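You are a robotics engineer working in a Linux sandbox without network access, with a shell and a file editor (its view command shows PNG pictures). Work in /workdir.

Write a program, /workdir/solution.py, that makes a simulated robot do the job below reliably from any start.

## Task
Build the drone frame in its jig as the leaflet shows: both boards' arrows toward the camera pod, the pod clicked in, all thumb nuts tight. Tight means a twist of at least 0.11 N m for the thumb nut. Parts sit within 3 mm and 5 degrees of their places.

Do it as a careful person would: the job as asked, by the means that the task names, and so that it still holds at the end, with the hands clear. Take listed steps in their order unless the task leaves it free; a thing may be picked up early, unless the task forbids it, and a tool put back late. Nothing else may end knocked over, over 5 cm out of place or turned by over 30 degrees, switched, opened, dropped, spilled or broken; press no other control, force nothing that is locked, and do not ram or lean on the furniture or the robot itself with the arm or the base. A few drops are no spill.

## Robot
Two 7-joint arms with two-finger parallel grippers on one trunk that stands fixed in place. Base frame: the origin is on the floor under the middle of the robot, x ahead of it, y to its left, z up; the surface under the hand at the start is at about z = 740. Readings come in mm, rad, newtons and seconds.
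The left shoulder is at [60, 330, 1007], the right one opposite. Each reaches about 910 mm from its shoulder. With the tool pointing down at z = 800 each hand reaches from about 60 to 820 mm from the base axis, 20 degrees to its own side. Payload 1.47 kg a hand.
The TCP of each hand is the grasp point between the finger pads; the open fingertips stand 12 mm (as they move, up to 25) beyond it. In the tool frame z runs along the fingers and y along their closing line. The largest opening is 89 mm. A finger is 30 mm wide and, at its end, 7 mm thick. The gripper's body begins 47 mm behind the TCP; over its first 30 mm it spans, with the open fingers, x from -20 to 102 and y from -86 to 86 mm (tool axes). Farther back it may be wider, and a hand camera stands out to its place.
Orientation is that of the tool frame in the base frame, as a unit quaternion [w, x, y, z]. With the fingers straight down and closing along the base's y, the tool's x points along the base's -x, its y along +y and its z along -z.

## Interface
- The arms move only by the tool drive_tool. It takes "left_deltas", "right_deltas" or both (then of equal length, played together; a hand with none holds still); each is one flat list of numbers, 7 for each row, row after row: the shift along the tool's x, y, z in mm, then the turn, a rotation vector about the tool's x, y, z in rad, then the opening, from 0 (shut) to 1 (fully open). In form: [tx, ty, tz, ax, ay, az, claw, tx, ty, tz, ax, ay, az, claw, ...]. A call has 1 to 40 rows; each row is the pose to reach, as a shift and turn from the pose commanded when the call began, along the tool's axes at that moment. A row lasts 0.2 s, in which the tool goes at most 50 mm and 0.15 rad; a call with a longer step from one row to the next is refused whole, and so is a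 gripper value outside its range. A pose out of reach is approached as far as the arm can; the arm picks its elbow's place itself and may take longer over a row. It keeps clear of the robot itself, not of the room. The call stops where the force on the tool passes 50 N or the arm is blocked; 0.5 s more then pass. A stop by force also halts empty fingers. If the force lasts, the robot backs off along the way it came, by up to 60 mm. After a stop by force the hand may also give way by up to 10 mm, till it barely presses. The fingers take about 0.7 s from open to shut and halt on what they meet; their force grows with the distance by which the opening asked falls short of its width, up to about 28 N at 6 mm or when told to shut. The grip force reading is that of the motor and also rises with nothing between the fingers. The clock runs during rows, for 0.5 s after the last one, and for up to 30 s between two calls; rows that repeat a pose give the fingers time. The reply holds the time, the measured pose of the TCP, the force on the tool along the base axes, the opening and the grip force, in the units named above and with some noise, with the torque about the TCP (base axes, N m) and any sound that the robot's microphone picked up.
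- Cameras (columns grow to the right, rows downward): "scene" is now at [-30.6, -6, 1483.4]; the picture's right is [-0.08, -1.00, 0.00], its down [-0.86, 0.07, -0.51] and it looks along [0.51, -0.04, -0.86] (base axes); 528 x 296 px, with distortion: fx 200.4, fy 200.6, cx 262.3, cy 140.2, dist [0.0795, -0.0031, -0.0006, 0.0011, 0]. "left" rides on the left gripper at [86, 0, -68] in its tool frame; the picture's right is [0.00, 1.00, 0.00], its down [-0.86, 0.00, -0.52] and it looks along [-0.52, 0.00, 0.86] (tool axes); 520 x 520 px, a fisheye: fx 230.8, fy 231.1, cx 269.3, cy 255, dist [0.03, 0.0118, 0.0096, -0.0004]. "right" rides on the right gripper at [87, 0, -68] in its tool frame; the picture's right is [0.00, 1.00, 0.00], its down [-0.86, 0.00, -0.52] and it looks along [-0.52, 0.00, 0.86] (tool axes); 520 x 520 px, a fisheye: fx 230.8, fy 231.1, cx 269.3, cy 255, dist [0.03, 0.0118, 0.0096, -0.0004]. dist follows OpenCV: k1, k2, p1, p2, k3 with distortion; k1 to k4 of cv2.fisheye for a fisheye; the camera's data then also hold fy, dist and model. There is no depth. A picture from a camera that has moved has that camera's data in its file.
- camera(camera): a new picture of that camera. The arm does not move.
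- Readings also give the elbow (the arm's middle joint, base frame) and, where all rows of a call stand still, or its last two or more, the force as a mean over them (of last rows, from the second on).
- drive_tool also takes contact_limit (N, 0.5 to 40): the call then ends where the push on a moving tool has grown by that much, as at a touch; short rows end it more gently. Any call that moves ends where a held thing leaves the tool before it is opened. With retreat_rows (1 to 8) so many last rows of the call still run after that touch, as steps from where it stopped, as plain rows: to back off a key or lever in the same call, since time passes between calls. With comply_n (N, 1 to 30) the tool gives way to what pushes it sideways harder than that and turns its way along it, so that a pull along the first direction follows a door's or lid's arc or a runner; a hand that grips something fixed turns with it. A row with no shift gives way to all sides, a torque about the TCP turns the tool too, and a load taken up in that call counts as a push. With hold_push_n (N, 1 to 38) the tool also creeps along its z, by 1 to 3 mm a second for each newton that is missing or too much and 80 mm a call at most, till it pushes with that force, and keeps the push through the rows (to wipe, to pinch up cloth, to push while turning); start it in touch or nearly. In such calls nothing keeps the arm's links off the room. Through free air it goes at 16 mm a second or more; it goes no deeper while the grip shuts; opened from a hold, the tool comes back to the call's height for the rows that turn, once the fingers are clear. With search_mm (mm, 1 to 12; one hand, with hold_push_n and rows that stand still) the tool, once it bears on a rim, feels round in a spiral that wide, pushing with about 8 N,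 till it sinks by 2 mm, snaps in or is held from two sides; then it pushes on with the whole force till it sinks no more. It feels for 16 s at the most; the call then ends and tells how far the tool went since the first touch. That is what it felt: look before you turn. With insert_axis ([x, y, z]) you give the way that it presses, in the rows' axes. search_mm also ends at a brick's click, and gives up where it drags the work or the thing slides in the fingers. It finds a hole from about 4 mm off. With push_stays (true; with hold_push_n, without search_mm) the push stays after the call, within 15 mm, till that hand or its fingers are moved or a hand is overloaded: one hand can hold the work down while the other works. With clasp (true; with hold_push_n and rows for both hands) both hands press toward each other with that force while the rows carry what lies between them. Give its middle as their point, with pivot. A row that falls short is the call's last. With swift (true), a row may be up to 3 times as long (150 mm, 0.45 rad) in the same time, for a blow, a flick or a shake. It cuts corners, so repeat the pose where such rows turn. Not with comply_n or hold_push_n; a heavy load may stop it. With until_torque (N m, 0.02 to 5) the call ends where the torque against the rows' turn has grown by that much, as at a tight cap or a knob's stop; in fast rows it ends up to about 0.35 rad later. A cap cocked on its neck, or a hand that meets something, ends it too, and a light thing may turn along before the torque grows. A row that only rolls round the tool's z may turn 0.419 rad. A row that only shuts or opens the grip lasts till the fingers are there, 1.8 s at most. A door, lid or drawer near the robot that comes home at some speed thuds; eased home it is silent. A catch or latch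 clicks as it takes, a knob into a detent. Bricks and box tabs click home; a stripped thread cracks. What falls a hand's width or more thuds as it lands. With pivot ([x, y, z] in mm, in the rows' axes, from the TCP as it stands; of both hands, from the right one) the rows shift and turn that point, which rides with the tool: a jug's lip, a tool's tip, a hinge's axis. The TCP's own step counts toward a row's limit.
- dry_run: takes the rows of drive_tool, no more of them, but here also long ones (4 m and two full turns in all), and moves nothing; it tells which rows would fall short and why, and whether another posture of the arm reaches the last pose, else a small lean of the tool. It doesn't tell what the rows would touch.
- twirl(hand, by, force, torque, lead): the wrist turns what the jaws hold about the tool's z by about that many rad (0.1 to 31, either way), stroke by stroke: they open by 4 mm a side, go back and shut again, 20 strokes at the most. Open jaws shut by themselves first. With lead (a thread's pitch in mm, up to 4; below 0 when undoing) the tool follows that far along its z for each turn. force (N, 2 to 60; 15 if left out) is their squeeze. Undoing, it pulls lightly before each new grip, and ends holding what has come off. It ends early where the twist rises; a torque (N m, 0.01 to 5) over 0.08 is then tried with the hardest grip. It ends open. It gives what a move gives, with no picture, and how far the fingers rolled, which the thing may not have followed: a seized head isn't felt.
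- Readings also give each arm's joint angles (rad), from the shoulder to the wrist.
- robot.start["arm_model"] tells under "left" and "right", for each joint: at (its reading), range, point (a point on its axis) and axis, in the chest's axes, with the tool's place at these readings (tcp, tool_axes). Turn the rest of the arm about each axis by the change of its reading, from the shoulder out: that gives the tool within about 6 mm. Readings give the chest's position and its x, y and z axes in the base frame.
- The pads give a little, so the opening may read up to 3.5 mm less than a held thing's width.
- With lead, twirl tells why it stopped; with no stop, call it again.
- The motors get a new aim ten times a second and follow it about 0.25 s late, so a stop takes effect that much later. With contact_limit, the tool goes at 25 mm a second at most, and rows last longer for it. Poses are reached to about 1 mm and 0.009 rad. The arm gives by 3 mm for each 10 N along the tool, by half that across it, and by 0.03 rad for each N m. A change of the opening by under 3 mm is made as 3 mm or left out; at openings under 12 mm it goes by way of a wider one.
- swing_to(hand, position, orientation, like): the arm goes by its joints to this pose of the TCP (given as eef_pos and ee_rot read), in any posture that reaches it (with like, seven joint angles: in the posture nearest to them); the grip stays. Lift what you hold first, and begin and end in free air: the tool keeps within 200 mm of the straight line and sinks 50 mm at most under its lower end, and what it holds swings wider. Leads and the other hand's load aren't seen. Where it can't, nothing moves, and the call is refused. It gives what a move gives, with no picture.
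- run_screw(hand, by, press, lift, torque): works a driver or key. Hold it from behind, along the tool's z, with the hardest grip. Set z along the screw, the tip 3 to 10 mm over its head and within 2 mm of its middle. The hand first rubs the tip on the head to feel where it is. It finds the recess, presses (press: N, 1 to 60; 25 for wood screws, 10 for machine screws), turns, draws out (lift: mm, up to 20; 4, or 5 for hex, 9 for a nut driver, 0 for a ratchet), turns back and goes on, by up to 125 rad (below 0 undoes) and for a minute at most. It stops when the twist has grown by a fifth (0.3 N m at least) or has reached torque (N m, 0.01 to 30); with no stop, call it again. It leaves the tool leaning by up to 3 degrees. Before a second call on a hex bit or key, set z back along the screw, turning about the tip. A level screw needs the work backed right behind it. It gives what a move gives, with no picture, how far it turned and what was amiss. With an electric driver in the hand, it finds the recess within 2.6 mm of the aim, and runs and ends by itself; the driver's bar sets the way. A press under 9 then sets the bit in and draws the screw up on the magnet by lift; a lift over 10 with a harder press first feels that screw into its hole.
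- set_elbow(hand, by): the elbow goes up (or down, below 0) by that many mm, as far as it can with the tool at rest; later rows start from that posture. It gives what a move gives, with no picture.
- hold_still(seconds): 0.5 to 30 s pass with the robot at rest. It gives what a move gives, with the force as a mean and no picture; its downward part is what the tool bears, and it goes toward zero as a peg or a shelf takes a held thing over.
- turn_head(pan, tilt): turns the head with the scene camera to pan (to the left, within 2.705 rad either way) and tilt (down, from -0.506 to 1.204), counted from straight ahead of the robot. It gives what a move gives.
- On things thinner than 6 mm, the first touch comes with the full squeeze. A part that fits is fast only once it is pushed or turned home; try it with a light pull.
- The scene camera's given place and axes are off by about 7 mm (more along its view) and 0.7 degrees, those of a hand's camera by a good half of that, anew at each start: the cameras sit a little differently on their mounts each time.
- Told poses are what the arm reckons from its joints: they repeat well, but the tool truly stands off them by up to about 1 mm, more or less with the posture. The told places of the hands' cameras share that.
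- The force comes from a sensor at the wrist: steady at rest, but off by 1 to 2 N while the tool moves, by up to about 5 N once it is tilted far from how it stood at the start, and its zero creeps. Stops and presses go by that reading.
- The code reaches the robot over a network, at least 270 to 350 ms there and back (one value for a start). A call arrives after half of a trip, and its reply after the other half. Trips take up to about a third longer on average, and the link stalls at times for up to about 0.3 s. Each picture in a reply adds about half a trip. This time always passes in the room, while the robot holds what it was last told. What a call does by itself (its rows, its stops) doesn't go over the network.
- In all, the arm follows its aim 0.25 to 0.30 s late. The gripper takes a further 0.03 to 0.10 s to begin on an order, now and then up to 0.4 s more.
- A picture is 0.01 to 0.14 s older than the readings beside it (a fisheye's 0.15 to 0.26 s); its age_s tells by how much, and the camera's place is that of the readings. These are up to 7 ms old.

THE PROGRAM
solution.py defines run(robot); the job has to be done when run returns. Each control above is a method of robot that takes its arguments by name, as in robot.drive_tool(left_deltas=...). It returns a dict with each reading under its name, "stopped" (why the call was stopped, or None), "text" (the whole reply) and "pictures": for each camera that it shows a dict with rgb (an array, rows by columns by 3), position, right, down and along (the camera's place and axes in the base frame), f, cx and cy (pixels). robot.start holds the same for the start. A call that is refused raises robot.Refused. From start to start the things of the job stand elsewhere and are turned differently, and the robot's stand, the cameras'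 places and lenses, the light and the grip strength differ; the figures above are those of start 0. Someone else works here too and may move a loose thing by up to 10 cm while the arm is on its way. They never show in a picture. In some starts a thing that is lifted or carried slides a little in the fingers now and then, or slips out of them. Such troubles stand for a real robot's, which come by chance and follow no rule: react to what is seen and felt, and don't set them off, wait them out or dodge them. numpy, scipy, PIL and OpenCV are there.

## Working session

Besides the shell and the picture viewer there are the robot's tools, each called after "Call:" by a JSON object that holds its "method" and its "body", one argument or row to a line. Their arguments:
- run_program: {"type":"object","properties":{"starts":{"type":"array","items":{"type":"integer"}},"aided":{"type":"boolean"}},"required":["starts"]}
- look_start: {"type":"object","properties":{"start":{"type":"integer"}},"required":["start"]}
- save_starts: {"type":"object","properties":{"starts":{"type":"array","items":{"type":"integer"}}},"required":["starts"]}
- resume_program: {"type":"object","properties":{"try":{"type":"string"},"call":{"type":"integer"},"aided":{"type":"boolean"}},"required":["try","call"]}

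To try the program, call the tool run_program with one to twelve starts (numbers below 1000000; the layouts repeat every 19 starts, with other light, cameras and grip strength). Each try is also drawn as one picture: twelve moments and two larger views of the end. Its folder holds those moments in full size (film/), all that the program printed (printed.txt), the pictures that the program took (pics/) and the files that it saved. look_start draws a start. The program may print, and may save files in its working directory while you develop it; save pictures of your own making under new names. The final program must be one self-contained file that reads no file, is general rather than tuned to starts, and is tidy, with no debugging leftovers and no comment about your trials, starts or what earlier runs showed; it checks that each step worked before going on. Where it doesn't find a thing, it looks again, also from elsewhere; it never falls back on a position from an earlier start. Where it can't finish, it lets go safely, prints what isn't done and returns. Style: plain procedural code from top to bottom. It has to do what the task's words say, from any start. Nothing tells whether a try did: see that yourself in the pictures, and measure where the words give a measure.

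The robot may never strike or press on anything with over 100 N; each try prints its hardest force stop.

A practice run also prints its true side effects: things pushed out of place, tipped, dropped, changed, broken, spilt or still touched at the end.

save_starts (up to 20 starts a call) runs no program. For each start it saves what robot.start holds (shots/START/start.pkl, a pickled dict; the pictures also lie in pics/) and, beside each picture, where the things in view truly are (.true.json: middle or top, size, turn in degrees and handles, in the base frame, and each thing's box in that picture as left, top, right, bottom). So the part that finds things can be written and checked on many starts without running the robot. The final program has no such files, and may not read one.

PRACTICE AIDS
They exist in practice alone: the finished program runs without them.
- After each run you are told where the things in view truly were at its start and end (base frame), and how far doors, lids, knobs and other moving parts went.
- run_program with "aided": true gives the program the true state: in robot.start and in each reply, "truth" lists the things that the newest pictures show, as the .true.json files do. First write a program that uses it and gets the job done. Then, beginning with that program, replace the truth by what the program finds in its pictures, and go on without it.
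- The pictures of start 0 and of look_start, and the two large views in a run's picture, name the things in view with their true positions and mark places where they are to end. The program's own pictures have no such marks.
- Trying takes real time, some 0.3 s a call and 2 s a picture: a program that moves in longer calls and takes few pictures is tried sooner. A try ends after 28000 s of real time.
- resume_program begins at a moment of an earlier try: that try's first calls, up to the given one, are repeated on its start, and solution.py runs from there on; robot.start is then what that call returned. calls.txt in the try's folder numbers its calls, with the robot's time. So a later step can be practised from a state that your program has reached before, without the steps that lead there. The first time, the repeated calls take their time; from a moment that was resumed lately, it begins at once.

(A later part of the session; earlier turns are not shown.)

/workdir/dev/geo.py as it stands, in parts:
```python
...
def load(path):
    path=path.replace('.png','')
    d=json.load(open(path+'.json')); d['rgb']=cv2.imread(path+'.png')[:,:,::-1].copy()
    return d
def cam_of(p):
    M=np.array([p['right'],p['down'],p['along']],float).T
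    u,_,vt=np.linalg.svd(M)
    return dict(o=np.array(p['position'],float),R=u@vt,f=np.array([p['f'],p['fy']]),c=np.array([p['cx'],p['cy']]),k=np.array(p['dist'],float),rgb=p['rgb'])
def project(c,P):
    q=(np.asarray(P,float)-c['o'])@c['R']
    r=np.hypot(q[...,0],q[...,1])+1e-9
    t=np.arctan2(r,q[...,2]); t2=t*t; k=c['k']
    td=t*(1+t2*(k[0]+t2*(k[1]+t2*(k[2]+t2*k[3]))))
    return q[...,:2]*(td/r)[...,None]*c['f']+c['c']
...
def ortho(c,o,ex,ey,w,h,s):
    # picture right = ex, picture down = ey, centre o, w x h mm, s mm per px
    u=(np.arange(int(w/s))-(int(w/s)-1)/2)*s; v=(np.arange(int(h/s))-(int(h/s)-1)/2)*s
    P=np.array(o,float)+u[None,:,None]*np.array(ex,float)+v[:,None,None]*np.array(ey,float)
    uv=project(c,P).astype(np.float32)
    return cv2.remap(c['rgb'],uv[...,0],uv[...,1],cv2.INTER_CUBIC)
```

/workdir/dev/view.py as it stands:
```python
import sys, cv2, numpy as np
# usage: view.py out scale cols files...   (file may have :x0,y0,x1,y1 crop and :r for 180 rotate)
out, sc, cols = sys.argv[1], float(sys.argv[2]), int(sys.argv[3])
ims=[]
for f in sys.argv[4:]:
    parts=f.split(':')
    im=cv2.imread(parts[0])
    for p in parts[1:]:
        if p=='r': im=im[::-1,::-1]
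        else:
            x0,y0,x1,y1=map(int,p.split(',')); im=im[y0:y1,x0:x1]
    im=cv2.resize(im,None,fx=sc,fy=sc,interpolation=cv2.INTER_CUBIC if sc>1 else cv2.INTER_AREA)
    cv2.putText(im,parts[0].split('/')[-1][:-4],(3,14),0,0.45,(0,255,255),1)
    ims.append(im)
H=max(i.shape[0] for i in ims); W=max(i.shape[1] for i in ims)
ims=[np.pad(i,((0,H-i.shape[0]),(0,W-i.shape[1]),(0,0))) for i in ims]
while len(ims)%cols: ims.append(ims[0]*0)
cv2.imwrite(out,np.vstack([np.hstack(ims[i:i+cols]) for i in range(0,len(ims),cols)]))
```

View /workdir/tmp/a.png

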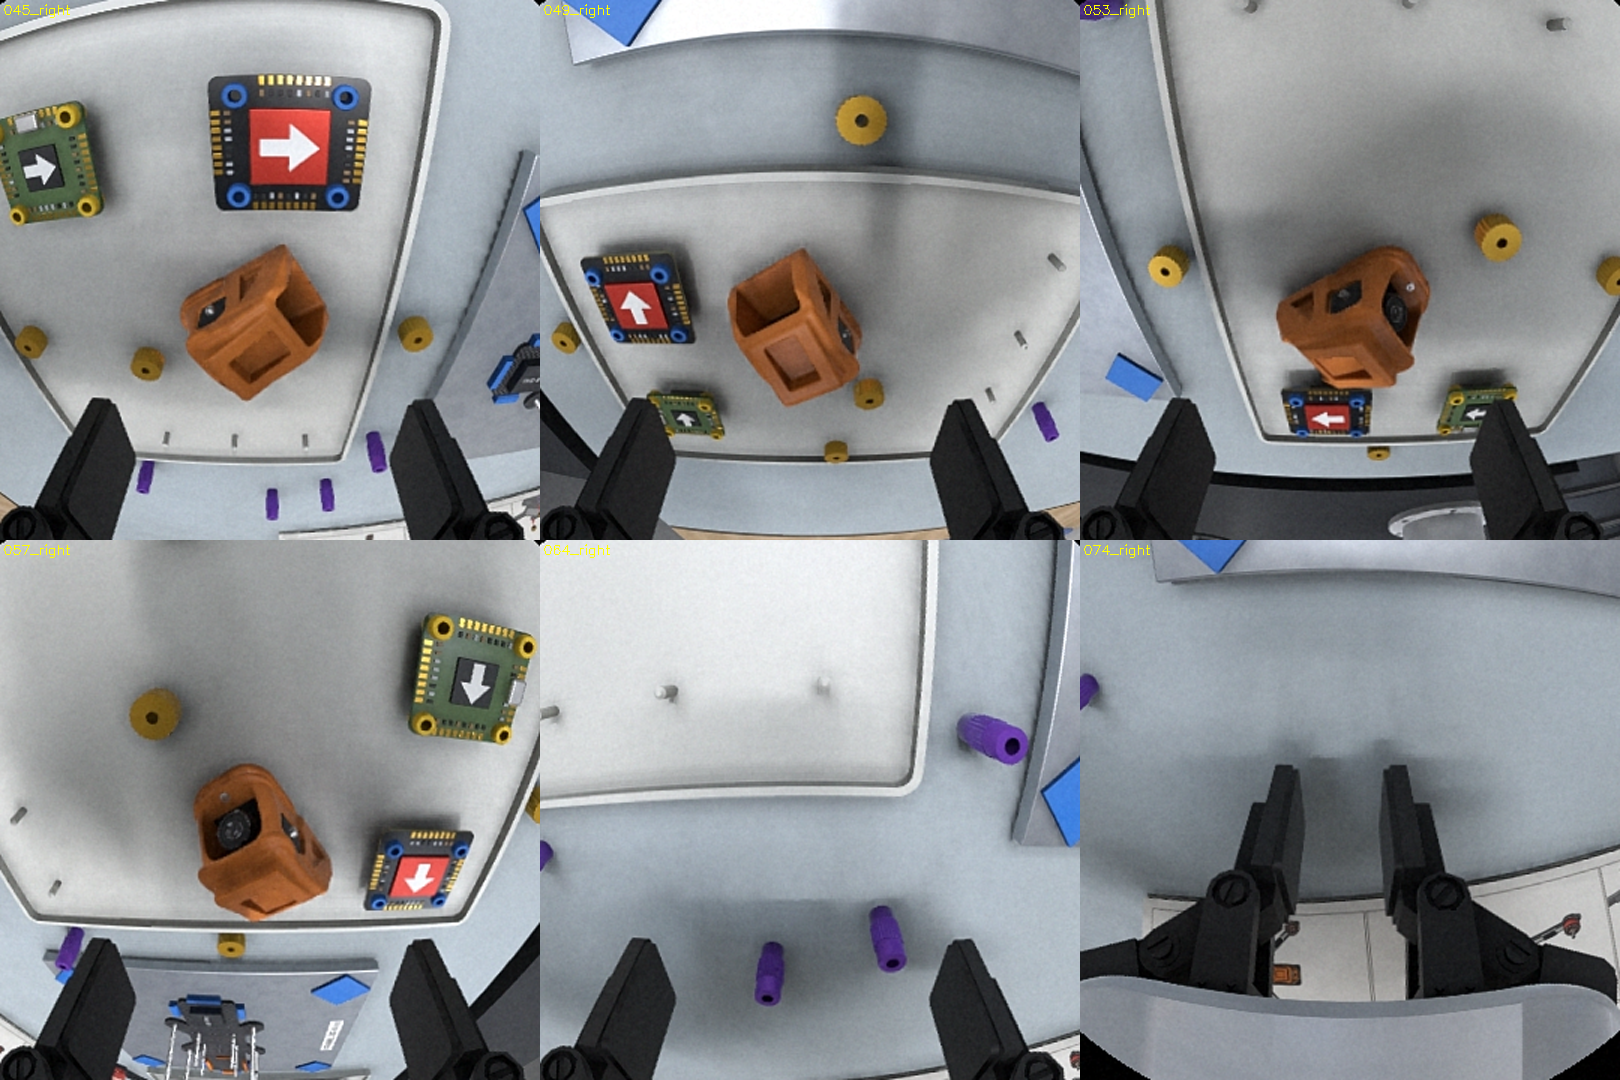

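View /workdir/tmp/b.png

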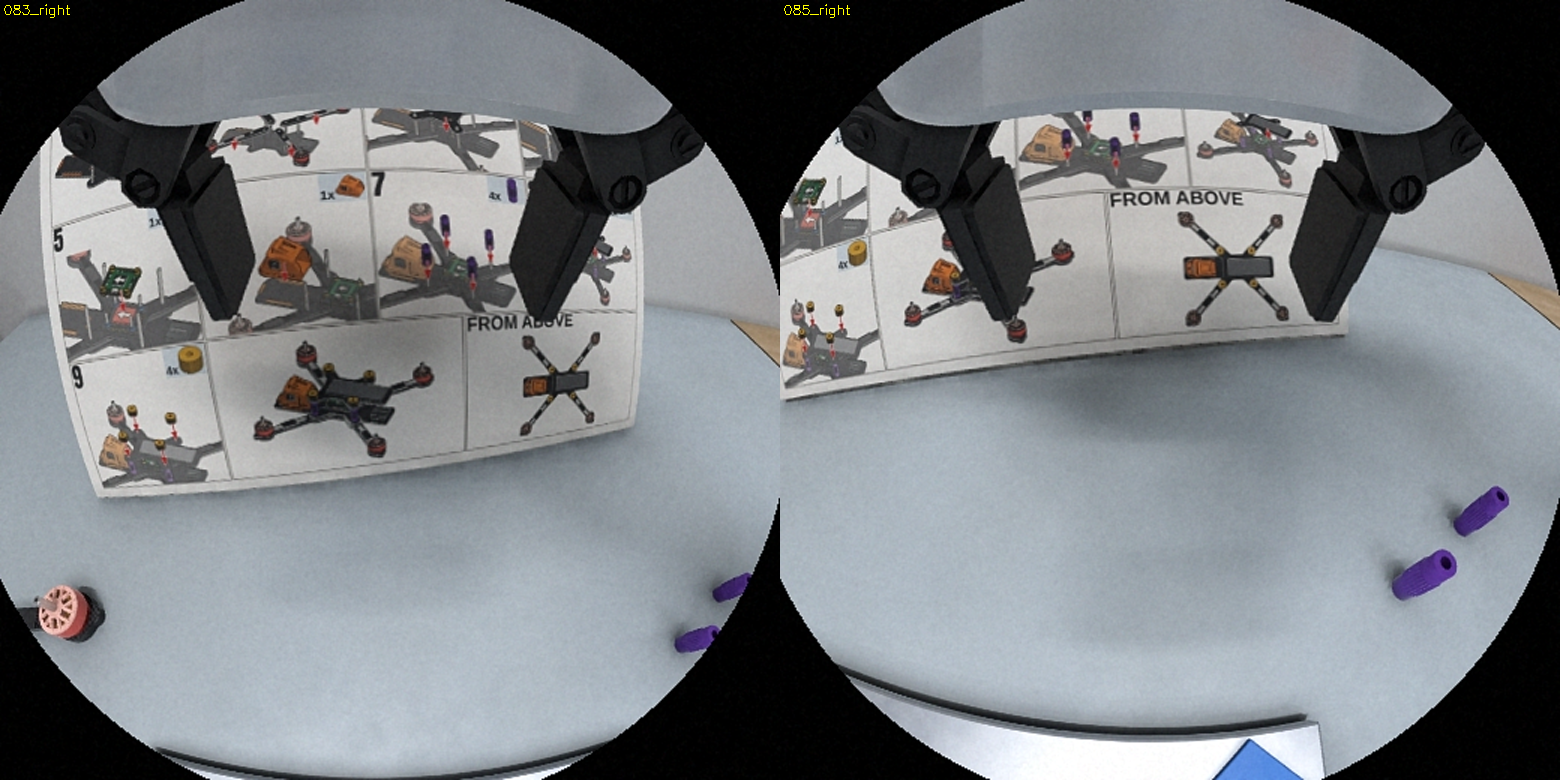

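```bash
cd /workdir; P=runs/004_start0/pics; python3 dev/view.py tmp/a.png 4 3 $P/083_right.png:r:150,120,280,230 $P/083_right.png:r:160,210,290,320 $P/085_right.png:r:240,120,370,230;  python3 dev/view.py tmp/b.png 1.35 3 $P/003_left.png:60,60,470,420 $P/006_left.png:60,60,470,420 $P/008_left.png:60,60,470,420 $P/011_left.png:60,60,470,420 $P/013_left.png:60,60,470,420 $P/018_left.png:60,60,470,420
```

```text
(no output)
```

View /workdir/tmp/a.png

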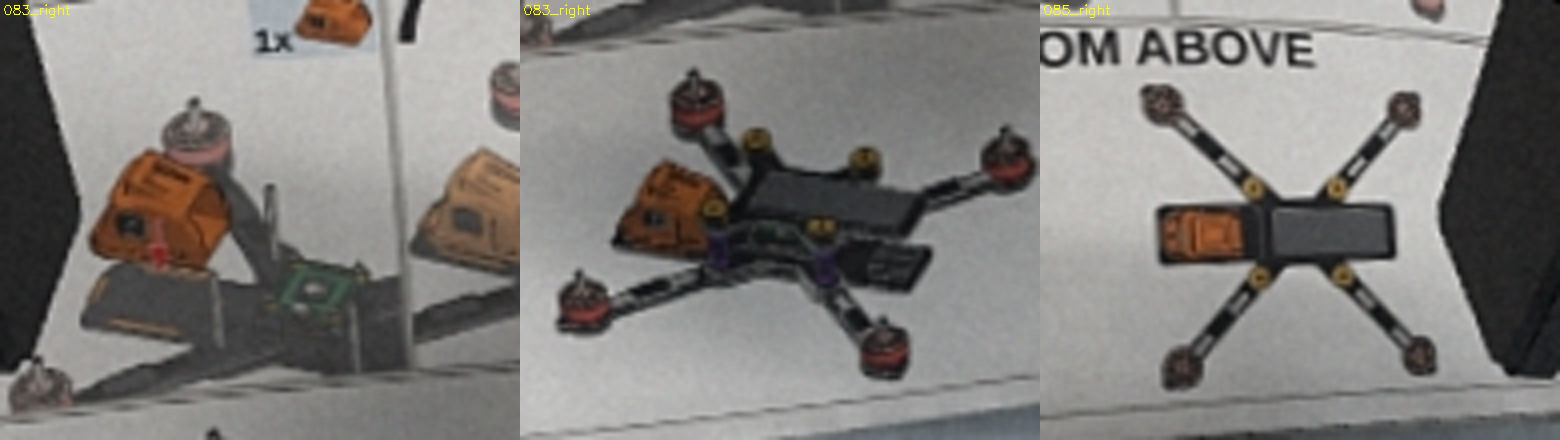

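View /workdir/tmp/b.png

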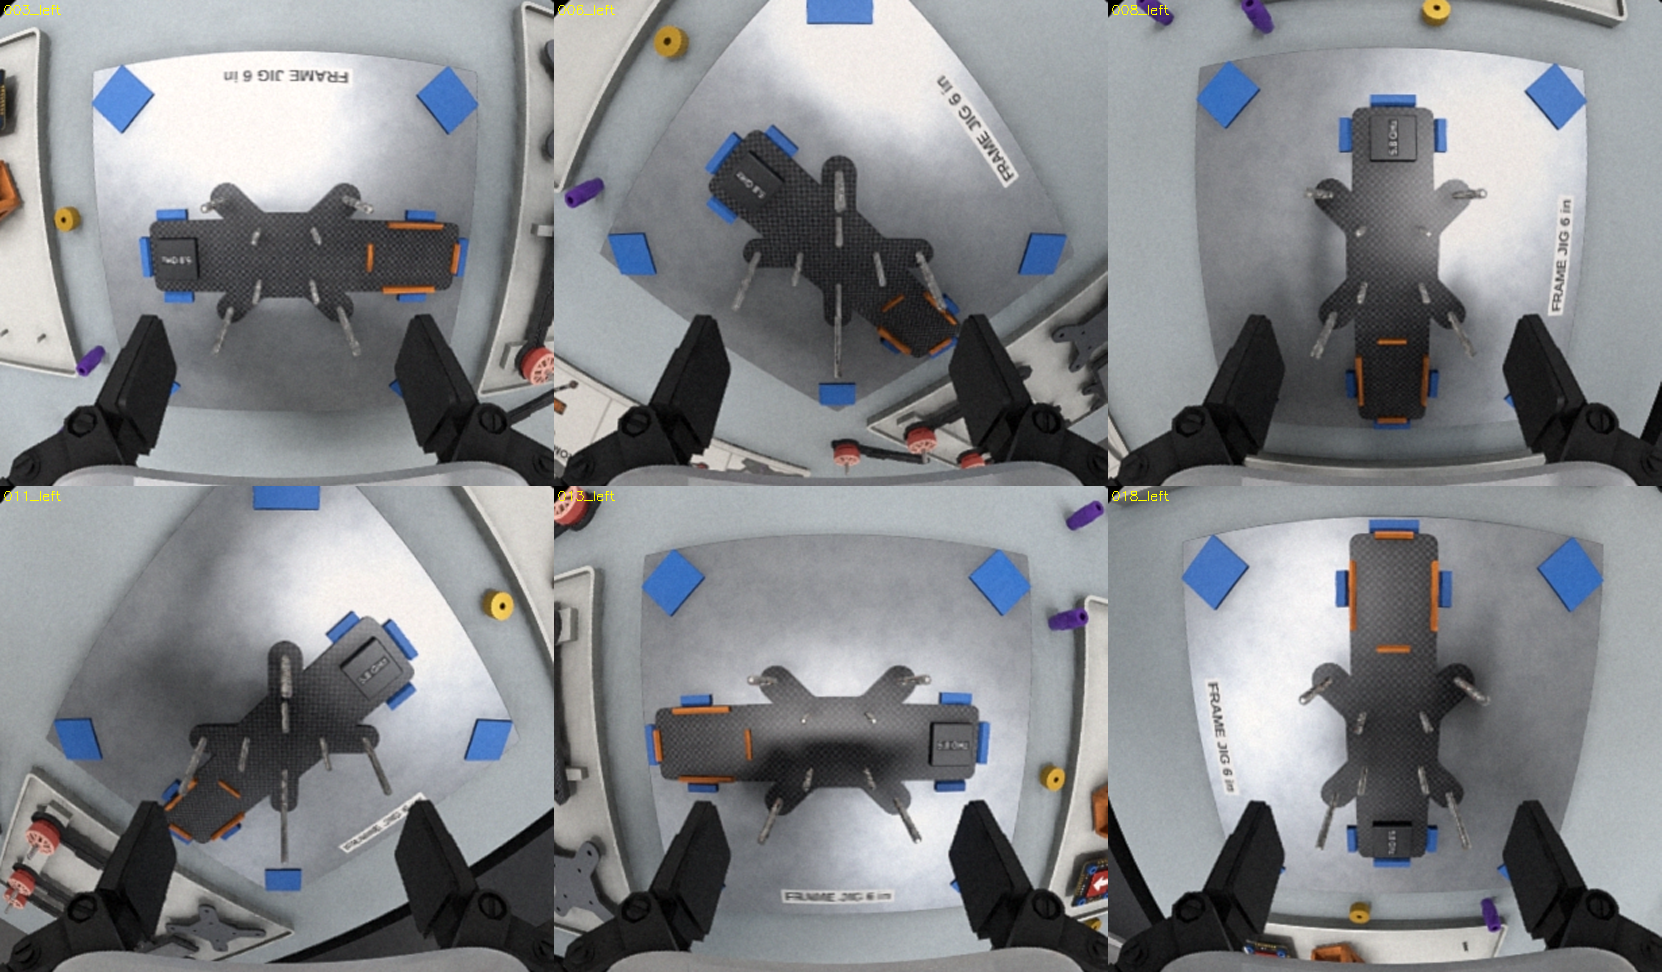

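```bash
cd /workdir; python3 - <<'E'
import pickle, numpy as np
np.set_printoptions(precision=4,suppress=True,linewidth=200)
for s in range(0,19,2):
    d=pickle.load(open(f'shots/{s}/start.pkl','rb'))
    for h in ('left','right'):
        p=d['pictures'][h]; A=np.array(d['arm_model'][h]['tool_axes']).T
        C=np.array(d['chest axes']).T
        A=C@A
        M=np.array([p['right'],p['down'],p['along']]).T
        print(s,h,(A.T@(p['position']-np.array(d[h+'_eef_pos']))).round(1),(A.T@M)[:,2],(A.T@M)[:,0],p['f'],p['fy'],p['cx'],p['cy'],p['dist'],p['rgb'].shape)
    p=d['pictures']['scene']; print('   scene',p['position'],p['f'],p['rgb'].shape)
E
```

```text
0 left [ 87.4   0.  -67.1] [-0.5163 -0.0009  0.8564] [0.0003 1.     0.0013] 230.8 231.1 269.3 255.0 [ 0.03    0.0118  0.0096 -0.0004] (520, 520, 3)
0 right [ 86.2  -1.2 -68.2] [-0.516  -0.0007  0.8565] [0.0004 1.     0.001 ] 230.8 231.1 269.3 255.0 [ 0.03    0.0118  0.0096 -0.0004] (520, 520, 3)
   scene [ -30.6   -6.  1483.4] 200.4 (296, 528, 3)
2 left [ 86.9   0.9 -67.1] [-0.5154  0.0001  0.857 ] [0.0009 1.     0.0003] 230.8 231.1 269.3 255.0 [ 0.03    0.0118  0.0096 -0.0004] (520, 520, 3)
2 right [ 87.6  -0.8 -68.2] [-0.5155  0.0004  0.8569] [0.0011 1.     0.0001] 230.8 231.1 269.3 255.0 [ 0.03    0.0118  0.0096 -0.0004] (520, 520, 3)
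   scene [ -25.5   -9.1 1489.3] 247.3 (296, 528, 3)
4 left [ 87.2  -0.1 -67.5] [-0.5169  0.0008  0.856 ] [-0.001   1.     -0.0014] 230.8 231.1 269.3 255.0 [ 0.03    0.0118  0.0096 -0.0004] (520, 520, 3)
4 right [ 85.8  -1.1 -68.4] [-0.5172  0.001   0.8558] [-0.0005  1.     -0.0015] 230.8 231.1 269.3 255.0 [ 0.03    0.0118  0.0096 -0.0004] (520, 520, 3)
   scene [ -23.5   -3.  1491.1] 241.9 (296, 528, 3)
6 left [ 85.9   0.6 -67.5] [-0.5169  0.0008  0.856 ] [ 0.0006  1.     -0.0007] 230.8 231.1 269.3 255.0 [ 0.03    0.0118  0.0096 -0.0004] (520, 520, 3)
6 right [ 88.    0.7 -68.7] [-0.5169  0.0011  0.856 ] [ 0.0005  1.     -0.001 ] 230.8 231.1 269.3 255.0 [ 0.03    0.0118  0.0096 -0.0004] (520, 520, 3)
   scene [ -25.4    7.  1489.1] 253.9 (296, 528, 3)
8 left [ 86.4  -0.9 -67.3] [-0.517  -0.0014  0.8561] [-0.0009  1.      0.001 ] 230.8 231.1 269.3 255.0 [ 0.03    0.0118  0.0096 -0.0004] (520, 520, 3)
8 right [ 85.4   0.8 -68.6] [-0.517  -0.0011  0.856 ] [-0.0006  1.      0.001 ] 230.8 231.1 269.3 255.0 [ 0.03    0.0118  0.0096 -0.0004] (520, 520, 3)
   scene [ -28.5   20.1 1488.3] 203.8 (296, 528, 3)
10 left [ 87.5   0.3 -67.2] [-0.5175 -0.0004  0.8557] [-0.0003  1.      0.0003] 230.8 231.1 269.3 255.0 [ 0.03    0.0118  0.0096 -0.0004] (520, 520, 3)
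10 right [ 87.2  -1.4 -68.5] [-0.5179 -0.0004  0.8555] [-0.0003  1.      0.0002] 230.8 231.1 269.3 255.0 [ 0.03    0.0118  0.0096 -0.0004] (520, 520, 3)
   scene [ -21.4    9.2 1494.3] 219.4 (296, 528, 3)
12 left [ 86.2  -0.9 -67.3] [-0.5166 -0.0012  0.8563] [-0.0005  1.      0.0011] 230.8 231.1 269.3 255.0 [ 0.03    0.0118  0.0096 -0.0004] (520, 520, 3)
12 right [ 85.5   1.2 -68.6] [-0.5166 -0.0011  0.8563] [-0.0003  1.      0.0011] 230.8 231.1 269.3 255.0 [ 0.03    0.0118  0.0096 -0.0004] (520, 520, 3)
   scene [ -28.5   19.1 1488.1] 183.2 (296, 528, 3)
14 left [ 87.   -0.2 -67.6] [-0.517  -0.0005  0.8559] [0.0003 1.     0.0008] 230.8 231.1 269.3 255.0 [ 0.03    0.0118  0.0096 -0.0004] (520, 520, 3)
14 right [ 85.8  -0.4 -68.3] [-0.517  -0.0007  0.8561] [0.0004 1.     0.001 ] 230.8 231.1 269.3 255.0 [ 0.03    0.0118  0.0096 -0.0004] (520, 520, 3)
   scene [ -27.   -13.3 1488.2] 231.8 (296, 528, 3)
16 left [ 87.1  -0.8 -67.4] [-0.5165  0.0007  0.8562] [ 0.0008  1.     -0.0003] 230.8 231.1 269.3 255.0 [ 0.03    0.0118  0.0096 -0.0004] (520, 520, 3)
16 right [ 85.3  -0.4 -68.5] [-0.5165  0.0005  0.8563] [0.001 1.    0.   ] 230.8 231.1 269.3 255.0 [ 0.03    0.0118  0.0096 -0.0004] (520, 520, 3)
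   scene [ -23.6    2.6 1490.9] 209.7 (296, 528, 3)
18 left [ 85.7   1.1 -66.2] [-0.5165  0.0004  0.8562] [ 0.0005  1.     -0.0003] 230.8 231.1 269.3 255.0 [ 0.03    0.0118  0.0096 -0.0004] (520, 520, 3)
18 right [ 87.8  -0.4 -68.5] [-0.5166  0.0004  0.8563] [ 0.0006  1.     -0.0001] 230.8 231.1 269.3 255.0 [ 0.03    0.0118  0.0096 -0.0004] (520, 520, 3)
   scene [ -22.6   12.2 1493.3] 193.5 (296, 528, 3)
```

```bash
cd /workdir; cat > dev/cal0.py <<'E'
import sys; sys.path.insert(0,'dev')
from geo import *
from scipy.optimize import least_squares
from scipy.spatial.transform import Rotation as Rot
from scipy.ndimage import map_coordinates
np.set_printoptions(precision=3,suppress=True,linewidth=200)
def fix(c,d):
    c=dict(c); c['o']=c['o']+c['R']@d[:3]; c['R']=c['R']@Rot.from_rotvec(d[3:6]/100).as_matrix(); return c
def pads(x):
    # x: cx,cy,z,yaw,radius,half
    P=[];N=[]
    for a in np.radians([45,135,225,315])+x[3]/100:
        e=np.array([np.cos(a),np.sin(a),0]); g=np.array([-e[1],e[0],0]); c=np.array([x[0],x[1],x[2]])+x[4]*e
        for n,t in ((e,g),(-e,g),(g,e),(-g,e)):
            for s in np.linspace(-0.8,0.8,9):
                P.append(c+x[5]*(n+s*t)); N.append(n)
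    return np.array(P),np.array(N)
def measure(c,P,N,reach):
    uv=project(c,P); T=np.cross([0,0,1],N); t=project(c,P+0.1*T)-uv; n=np.stack([t[:,1],-t[:,0]],1); n/=np.linalg.norm(n,axis=1)[:,None]
    n*=np.sign(((project(c,P+0.1*N)-uv)*n).sum(1))[:,None]
    im=c['rgb'].astype(np.float32); F=im[...,2]-im[...,0]
    s=np.arange(-reach-1,reach+1.01,0.25)
    pts=uv[:,None]+s[None,:,None]*n[:,None]
    pr=map_coordinates(F,[pts[...,1],pts[...,0]],order=3,mode='nearest')
    g=pr[:,:-8]-pr[:,8:]; i=np.clip(g.argmax(1),1,g.shape[1]-2); k=np.arange(len(P))
    a,b,d=g[k,i-1],g[k,i],g[k,i+1]; off=s[4:-4][i]+0.25*np.clip(0.5*(a-d)/(a-2*b+d-1e-6),-1,1)
    out=map_coordinates(im[...,1],[pts[:,-1,1],pts[:,-1,0]],order=1)
    ok=(b>40)&(out>70)
    return uv+off[:,None]*n,n,ok
def bundle(cs,x0):
    x=np.r_[np.zeros(6),x0]
    for reach in (10,6,3,2,2):
        P,N=pads(x[6:]); ms=[measure(fix(c,x),P,N,reach) for c in cs]
        def res(x,split=False):
            P,N=pads(x[6:]); r=[((project(fix(c,x),P)-m[0])*m[1]).sum(1)[m[2]] for c,m in zip(cs,ms)]
            return r if split else np.concatenate(r+[x[:6]*0.02])
        s=least_squares(res,x,loss='soft_l1',f_scale=0.3); x=s.x
    print(x,[ (len(r),round(float(np.std(r)),2)) for r in res(x,True)])
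    print('sd',np.sqrt(np.diag(np.linalg.inv(s.jac.T@s.jac)))*0.3)
    for c,m in zip(cs,ms):
        def r1(d):
            P,N=pads(x[6:]); cc=fix(c,x); cc['o']=cc['o']+d
            return ((project(cc,P)-m[0])*m[1]).sum(1)[m[2]]
        s=least_squares(r1,np.zeros(3),loss='soft_l1',f_scale=0.3); print(s.x,np.std(s.fun))
    return x
if __name__=='__main__':
    P='runs/004_start0/pics/'
    cs=[cam_of(load(P+'%03d_left'%i)) for i in (3,6,8,11,13,16,18)]
    x=bundle(cs,[430,0,754,0,140,13]); np.save('dev/cal_left0.npy',x)
    P='runs/003_start0/pics/'
    cs=[cam_of(load(P+'%03d_right'%i)) for i in (4,8,11,13,15)]+[cam_of(load('runs/004_start0/pics/%03d_right'%i)) for i in (57,64,49,53)]
    x=bundle(cs,[430,0,754,0,140,13]); np.save('dev/cal_right0.npy',x)
E
python3 dev/cal0.py
```

```text
[ -1.926   2.999   0.429   0.207   0.642  -0.347 428.731  -0.244 752.468   0.306 134.405  14.931] [(80, 0.17), (144, 0.27), (75, 0.21), (144, 0.22), (76, 0.21), (144, 0.21), (78, 0.17)]
sd [0.158 0.083 1.042 0.042 0.089 0.169 0.017 0.018 0.12  0.189 0.776 0.086]
[-0.018 -0.037  0.108] 0.16181129078010728
[ 0.021 -0.026  0.25 ] 0.21785040700566055
[-0.025 -0.045 -0.254] 0.16908704880500708
[ 0.034  0.021 -0.161] 0.19881753940887423
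[-0.085 -0.066  0.124] 0.19025019729477782
[-0.043 -0.031 -0.122] 0.2008720476859887
[0.058 0.068 0.082] 0.14197562672791383
[  3.293  -2.504   7.119  -0.305  -0.334   0.205 430.882  -1.308 753.575  -0.164 134.999  15.003] [(72, 0.27), (144, 0.28), (100, 0.15), (72, 0.34), (83, 0.25), (112, 0.31), (36, 0.35), (21, 0.17), (59, 0.29)]
sd [0.054 0.071 0.09  0.024 0.022 0.019 0.04  0.045 0.109 0.019 0.029 0.015]
[-0.272  0.023 -0.083] 0.16847436651914585
[0.253 0.165 0.124] 0.18260942139660574
[ 0.062  0.04  -0.124] 0.11801649555397595
[-0.198 -0.216  0.328] 0.13013403247908997
[0.209 0.16  0.042] 0.20746659494399083
[ 0.55   0.541 -0.164] 0.27125710632994937
[ 0.045  0.361 -0.585] 0.30947492077671
[ 0.136 -0.086  0.461] 0.10410862958506763
[ 1.215 -1.367  0.794] 0.12897804847419617
```

```bash
cd /workdir; sed -i 's/return r if split else np.concatenate(r+\[x\[:6\]\*0.02\])/return r if split else np.concatenate(r+[x[:6]*0.02,(x[10:12]-[135,15])*100])/' dev/cal0.py; python3 dev/cal0.py | grep -A0 "^\[.*(" ; cat > dev/m0.py <<'E'
import sys; sys.path.insert(0,'dev')
from cal0 import *
xl=np.load('dev/cal_left0.npy'); xr=np.load('dev/cal_right0.npy')
def L(i,run='004'): return fix(cam_of(load('runs/%s_start0/pics/%03d_left'%(run,i))),xl)
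def Rr(i,run='004'): return fix(cam_of(load('runs/%s_start0/pics/%03d_right'%(run,i))),xr)
def grid(im,w,h,s,step=10,gamma=1.0):
    im=(255*(im/255.0)**gamma).astype(np.uint8)[:,:,::-1].copy(); H,W=im.shape[:2]
    for v in np.arange(-(w//2//step)*step,w/2+1e-6,step):
        x=int(round((W-1)/2+v/s)); cv2.line(im,(x,0),(x,8),(0,255,255),1); cv2.line(im,(x,H-8),(x,H),(0,255,255),1); cv2.putText(im,'%d'%v,(x-8,20),0,0.35,(0,255,255),1)
        for u in np.arange(-(h//2//step)*step,h/2+1e-6,step):
            y=int(round((H-1)/2+u/s)); cv2.circle(im,(x,y),1,(0,255,0),-1)
    for v in np.arange(-(h//2//step)*step,h/2+1e-6,step):
        y=int(round((H-1)/2+v/s)); cv2.putText(im,'%d'%v,(2,y+4),0,0.35,(0,255,255),1)
    return im
def O(c,o,yaw,w,h,s,step=10,gamma=1.0):
    a=np.radians(yaw); ex=[np.cos(a),np.sin(a),0]; ey=[np.sin(a),-np.cos(a),0]
    return grid(ortho(c,o,ex,ey,w,h,s),w,h,s,step,gamma)
E
python3 - <<'E'
import sys; sys.path.insert(0,'dev')
from m0 import *
a=O(L(25),[317,215,756],90,100,100,0.14,gamma=0.7)
b=O(L(27),[317,332,756],90,130,100,0.14,gamma=0.6)
c=O(L(32),[458,198,758],0,160,40,0.0975,gamma=0.55)
top=np.hstack([a,b]); c=cv2.resize(c,(top.shape[1],c.shape[0]))
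cv2.imwrite('tmp/a.png',np.vstack([top,c]))
E
```

```text
[ -1.936   3.015  -0.365   0.196   0.643  -0.352 428.732  -0.241 752.49    0.311 135.     15.   ] [(80, 0.18), (144, 0.27), (75, 0.22), (144, 0.22), (76, 0.21), (144, 0.21), (78, 0.17)]
--
[  3.292  -2.504   7.12   -0.305  -0.335   0.205 430.883  -1.309 753.575  -0.164 135.     15.   ] [(72, 0.27), (144, 0.28), (100, 0.15), (72, 0.34), (83, 0.25), (112, 0.31), (36, 0.35), (21, 0.17), (59, 0.29)]
```

View /workdir/tmp/a.png

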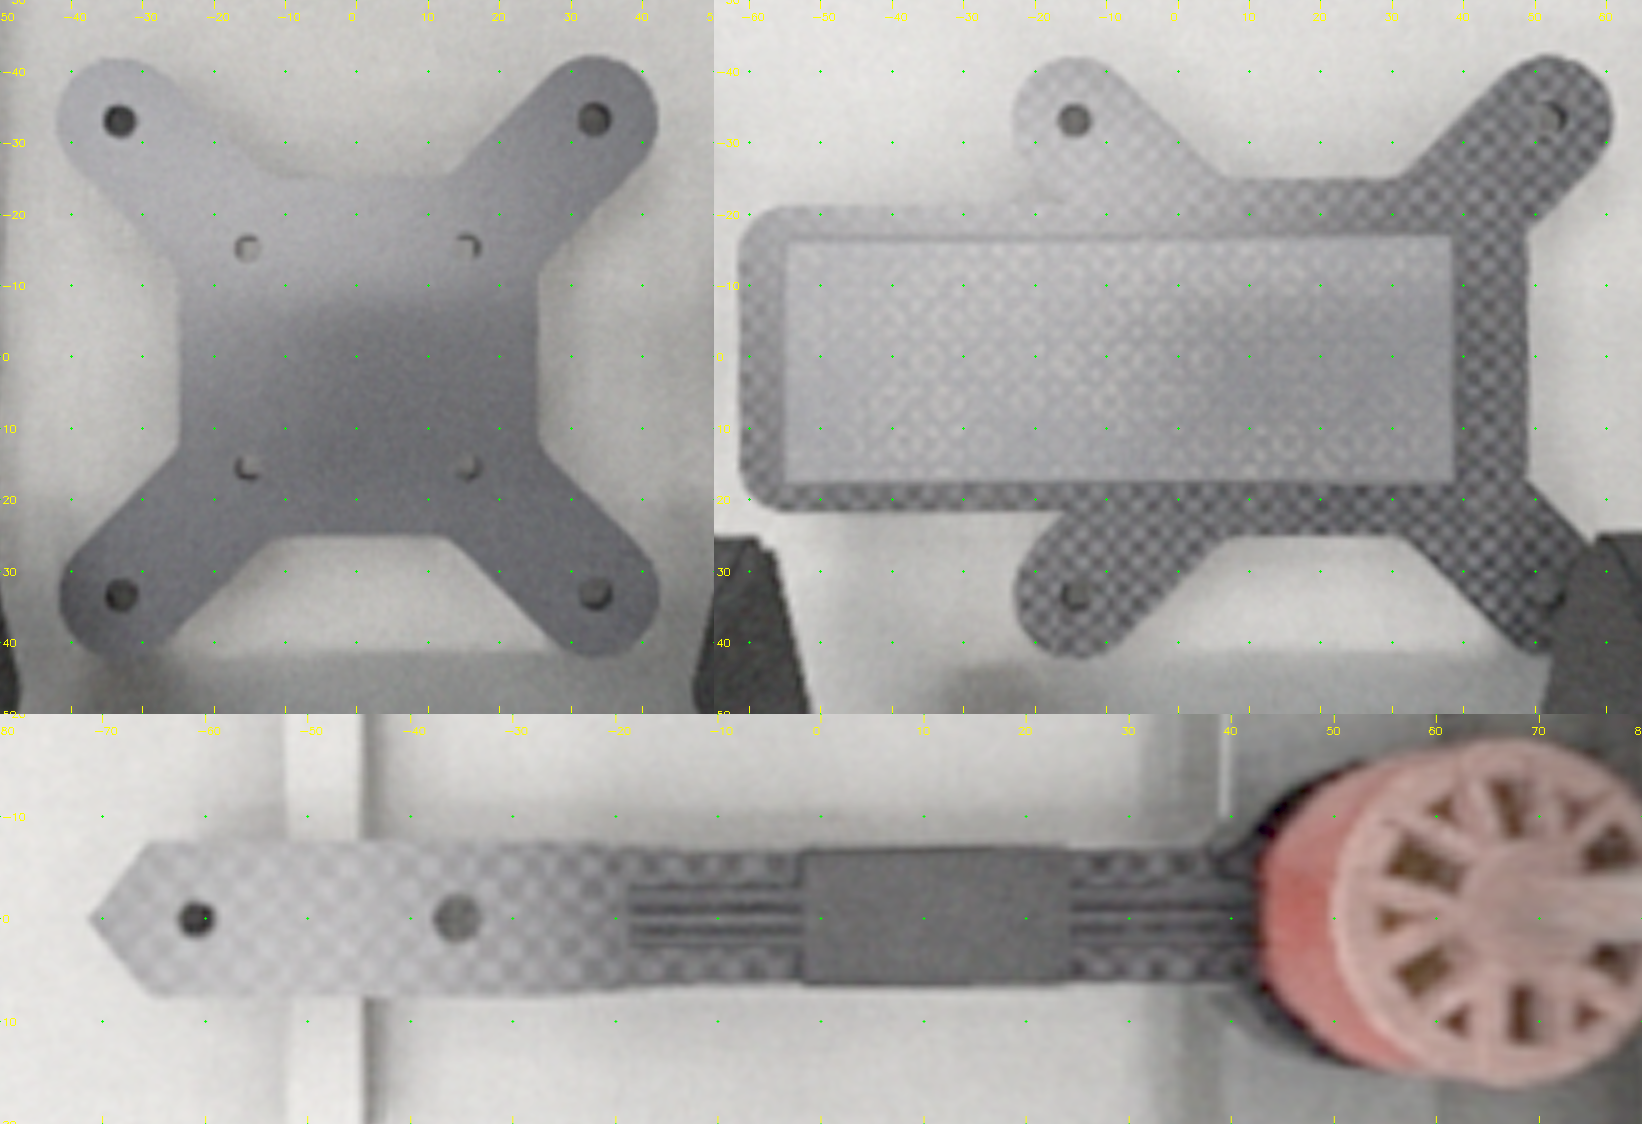

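```bash
cd /workdir; python3 - <<'E'
import sys; sys.path.insert(0,'dev')
from m0 import *
J=[xl[6],xl[7]]; yaw=np.degrees(xl[9]/100)
a=O(L(13),[J[0],J[1]+12,753],90+yaw,230,100,0.14,gamma=0.7)
def V(c,o,ex,w,h,s): return grid(ortho(c,o,ex,[0,0,-1],w,h,s),w,h,s,10,0.7)
# vertical planes
c=L(3); b1=V(c,[J[0]+33.23,J[1],780],[0,1,0],90,70,0.11)
c=L(6); e=np.array([0.7071,0.7071,0]);
b2=V(L(3),[J[0]+15.25,J[1],780],[0,1,0],90,70,0.11)
bot=np.hstack([b1,b2]); W=min(a.shape[1],bot.shape[1])
cv2.imwrite('tmp/a.png',np.vstack([a[:,:W],bot[:,:W]]))
E
```

```text
(no output)
```

View /workdir/tmp/a.png

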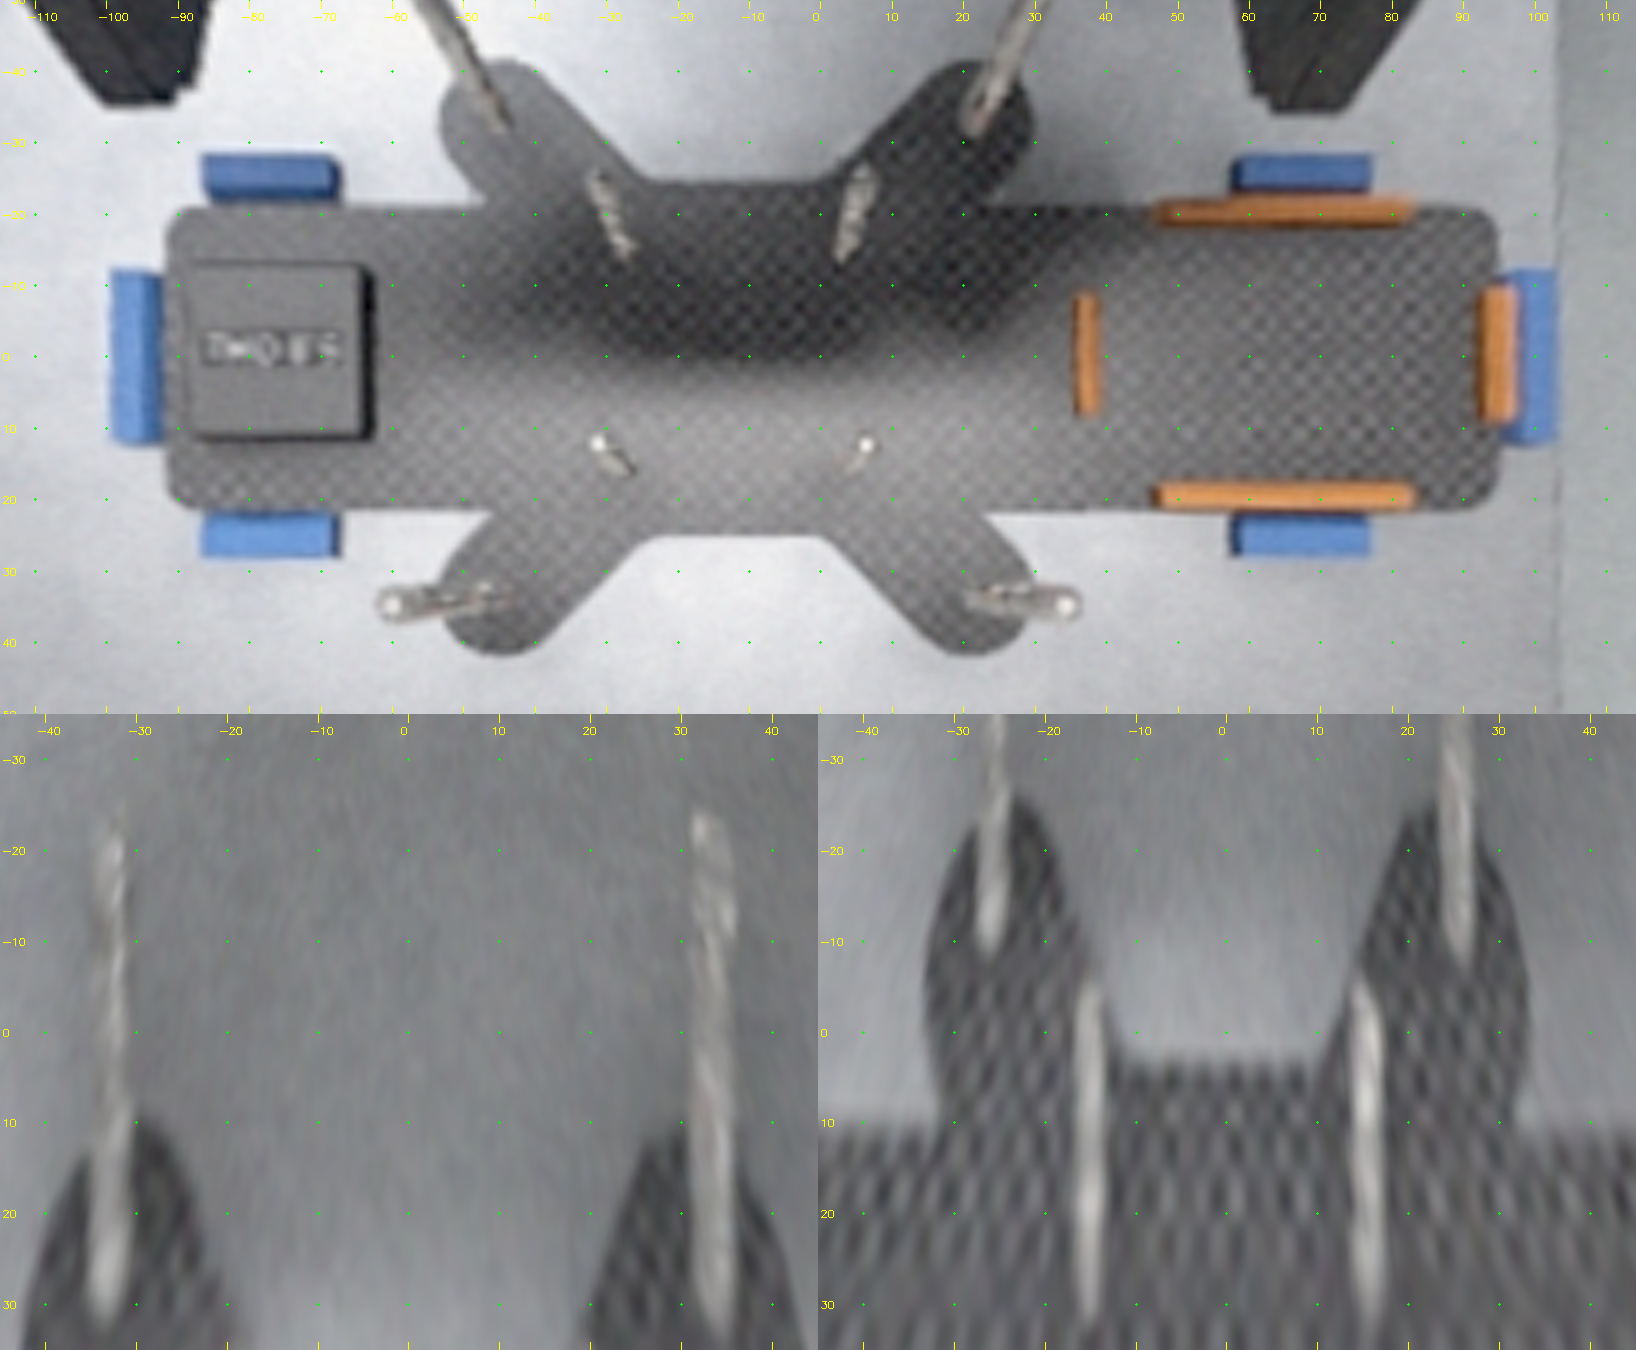

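```bash
cd /workdir; python3 - <<'E'
import sys; sys.path.insert(0,'dev')
from m0 import *
def V(c,o,ex,w,h,s): return grid(ortho(c,o,ex,[0,0,-1],w,h,s),w,h,s,5,0.8)
s=0.11
a=O(Rr(41),[319,-211,759],90,56,56,s,5,gamma=0.8)
b=O(Rr(41),[319,-293,759],90,56,56,s,5,gamma=0.8)
c=Rr(64); d=np.array([587.9,-168.3,0])-c['o']; d[2]=0; d/=np.linalg.norm(d)
sp=V(c,[587.9,-168.3,754.5],[-d[1],d[0],0],28,56,s)
n=O(Rr(49),[406,-146,750.5],90,28,56,s,5,gamma=0.8)
top=np.hstack([a,b,sp,n])
ps=[O(Rr(i),[387,-226,z],122+90,70,70,0.183,10,gamma=0.8) for i,z in ((45,787),(49,787),(53,787),(57,787))]
bot=np.hstack(ps); W=min(top.shape[1],bot.shape[1])
cv2.imwrite('tmp/a.png',np.vstack([top[:,:W],bot[:,:W]]))
E
```

```text
(no output)
```

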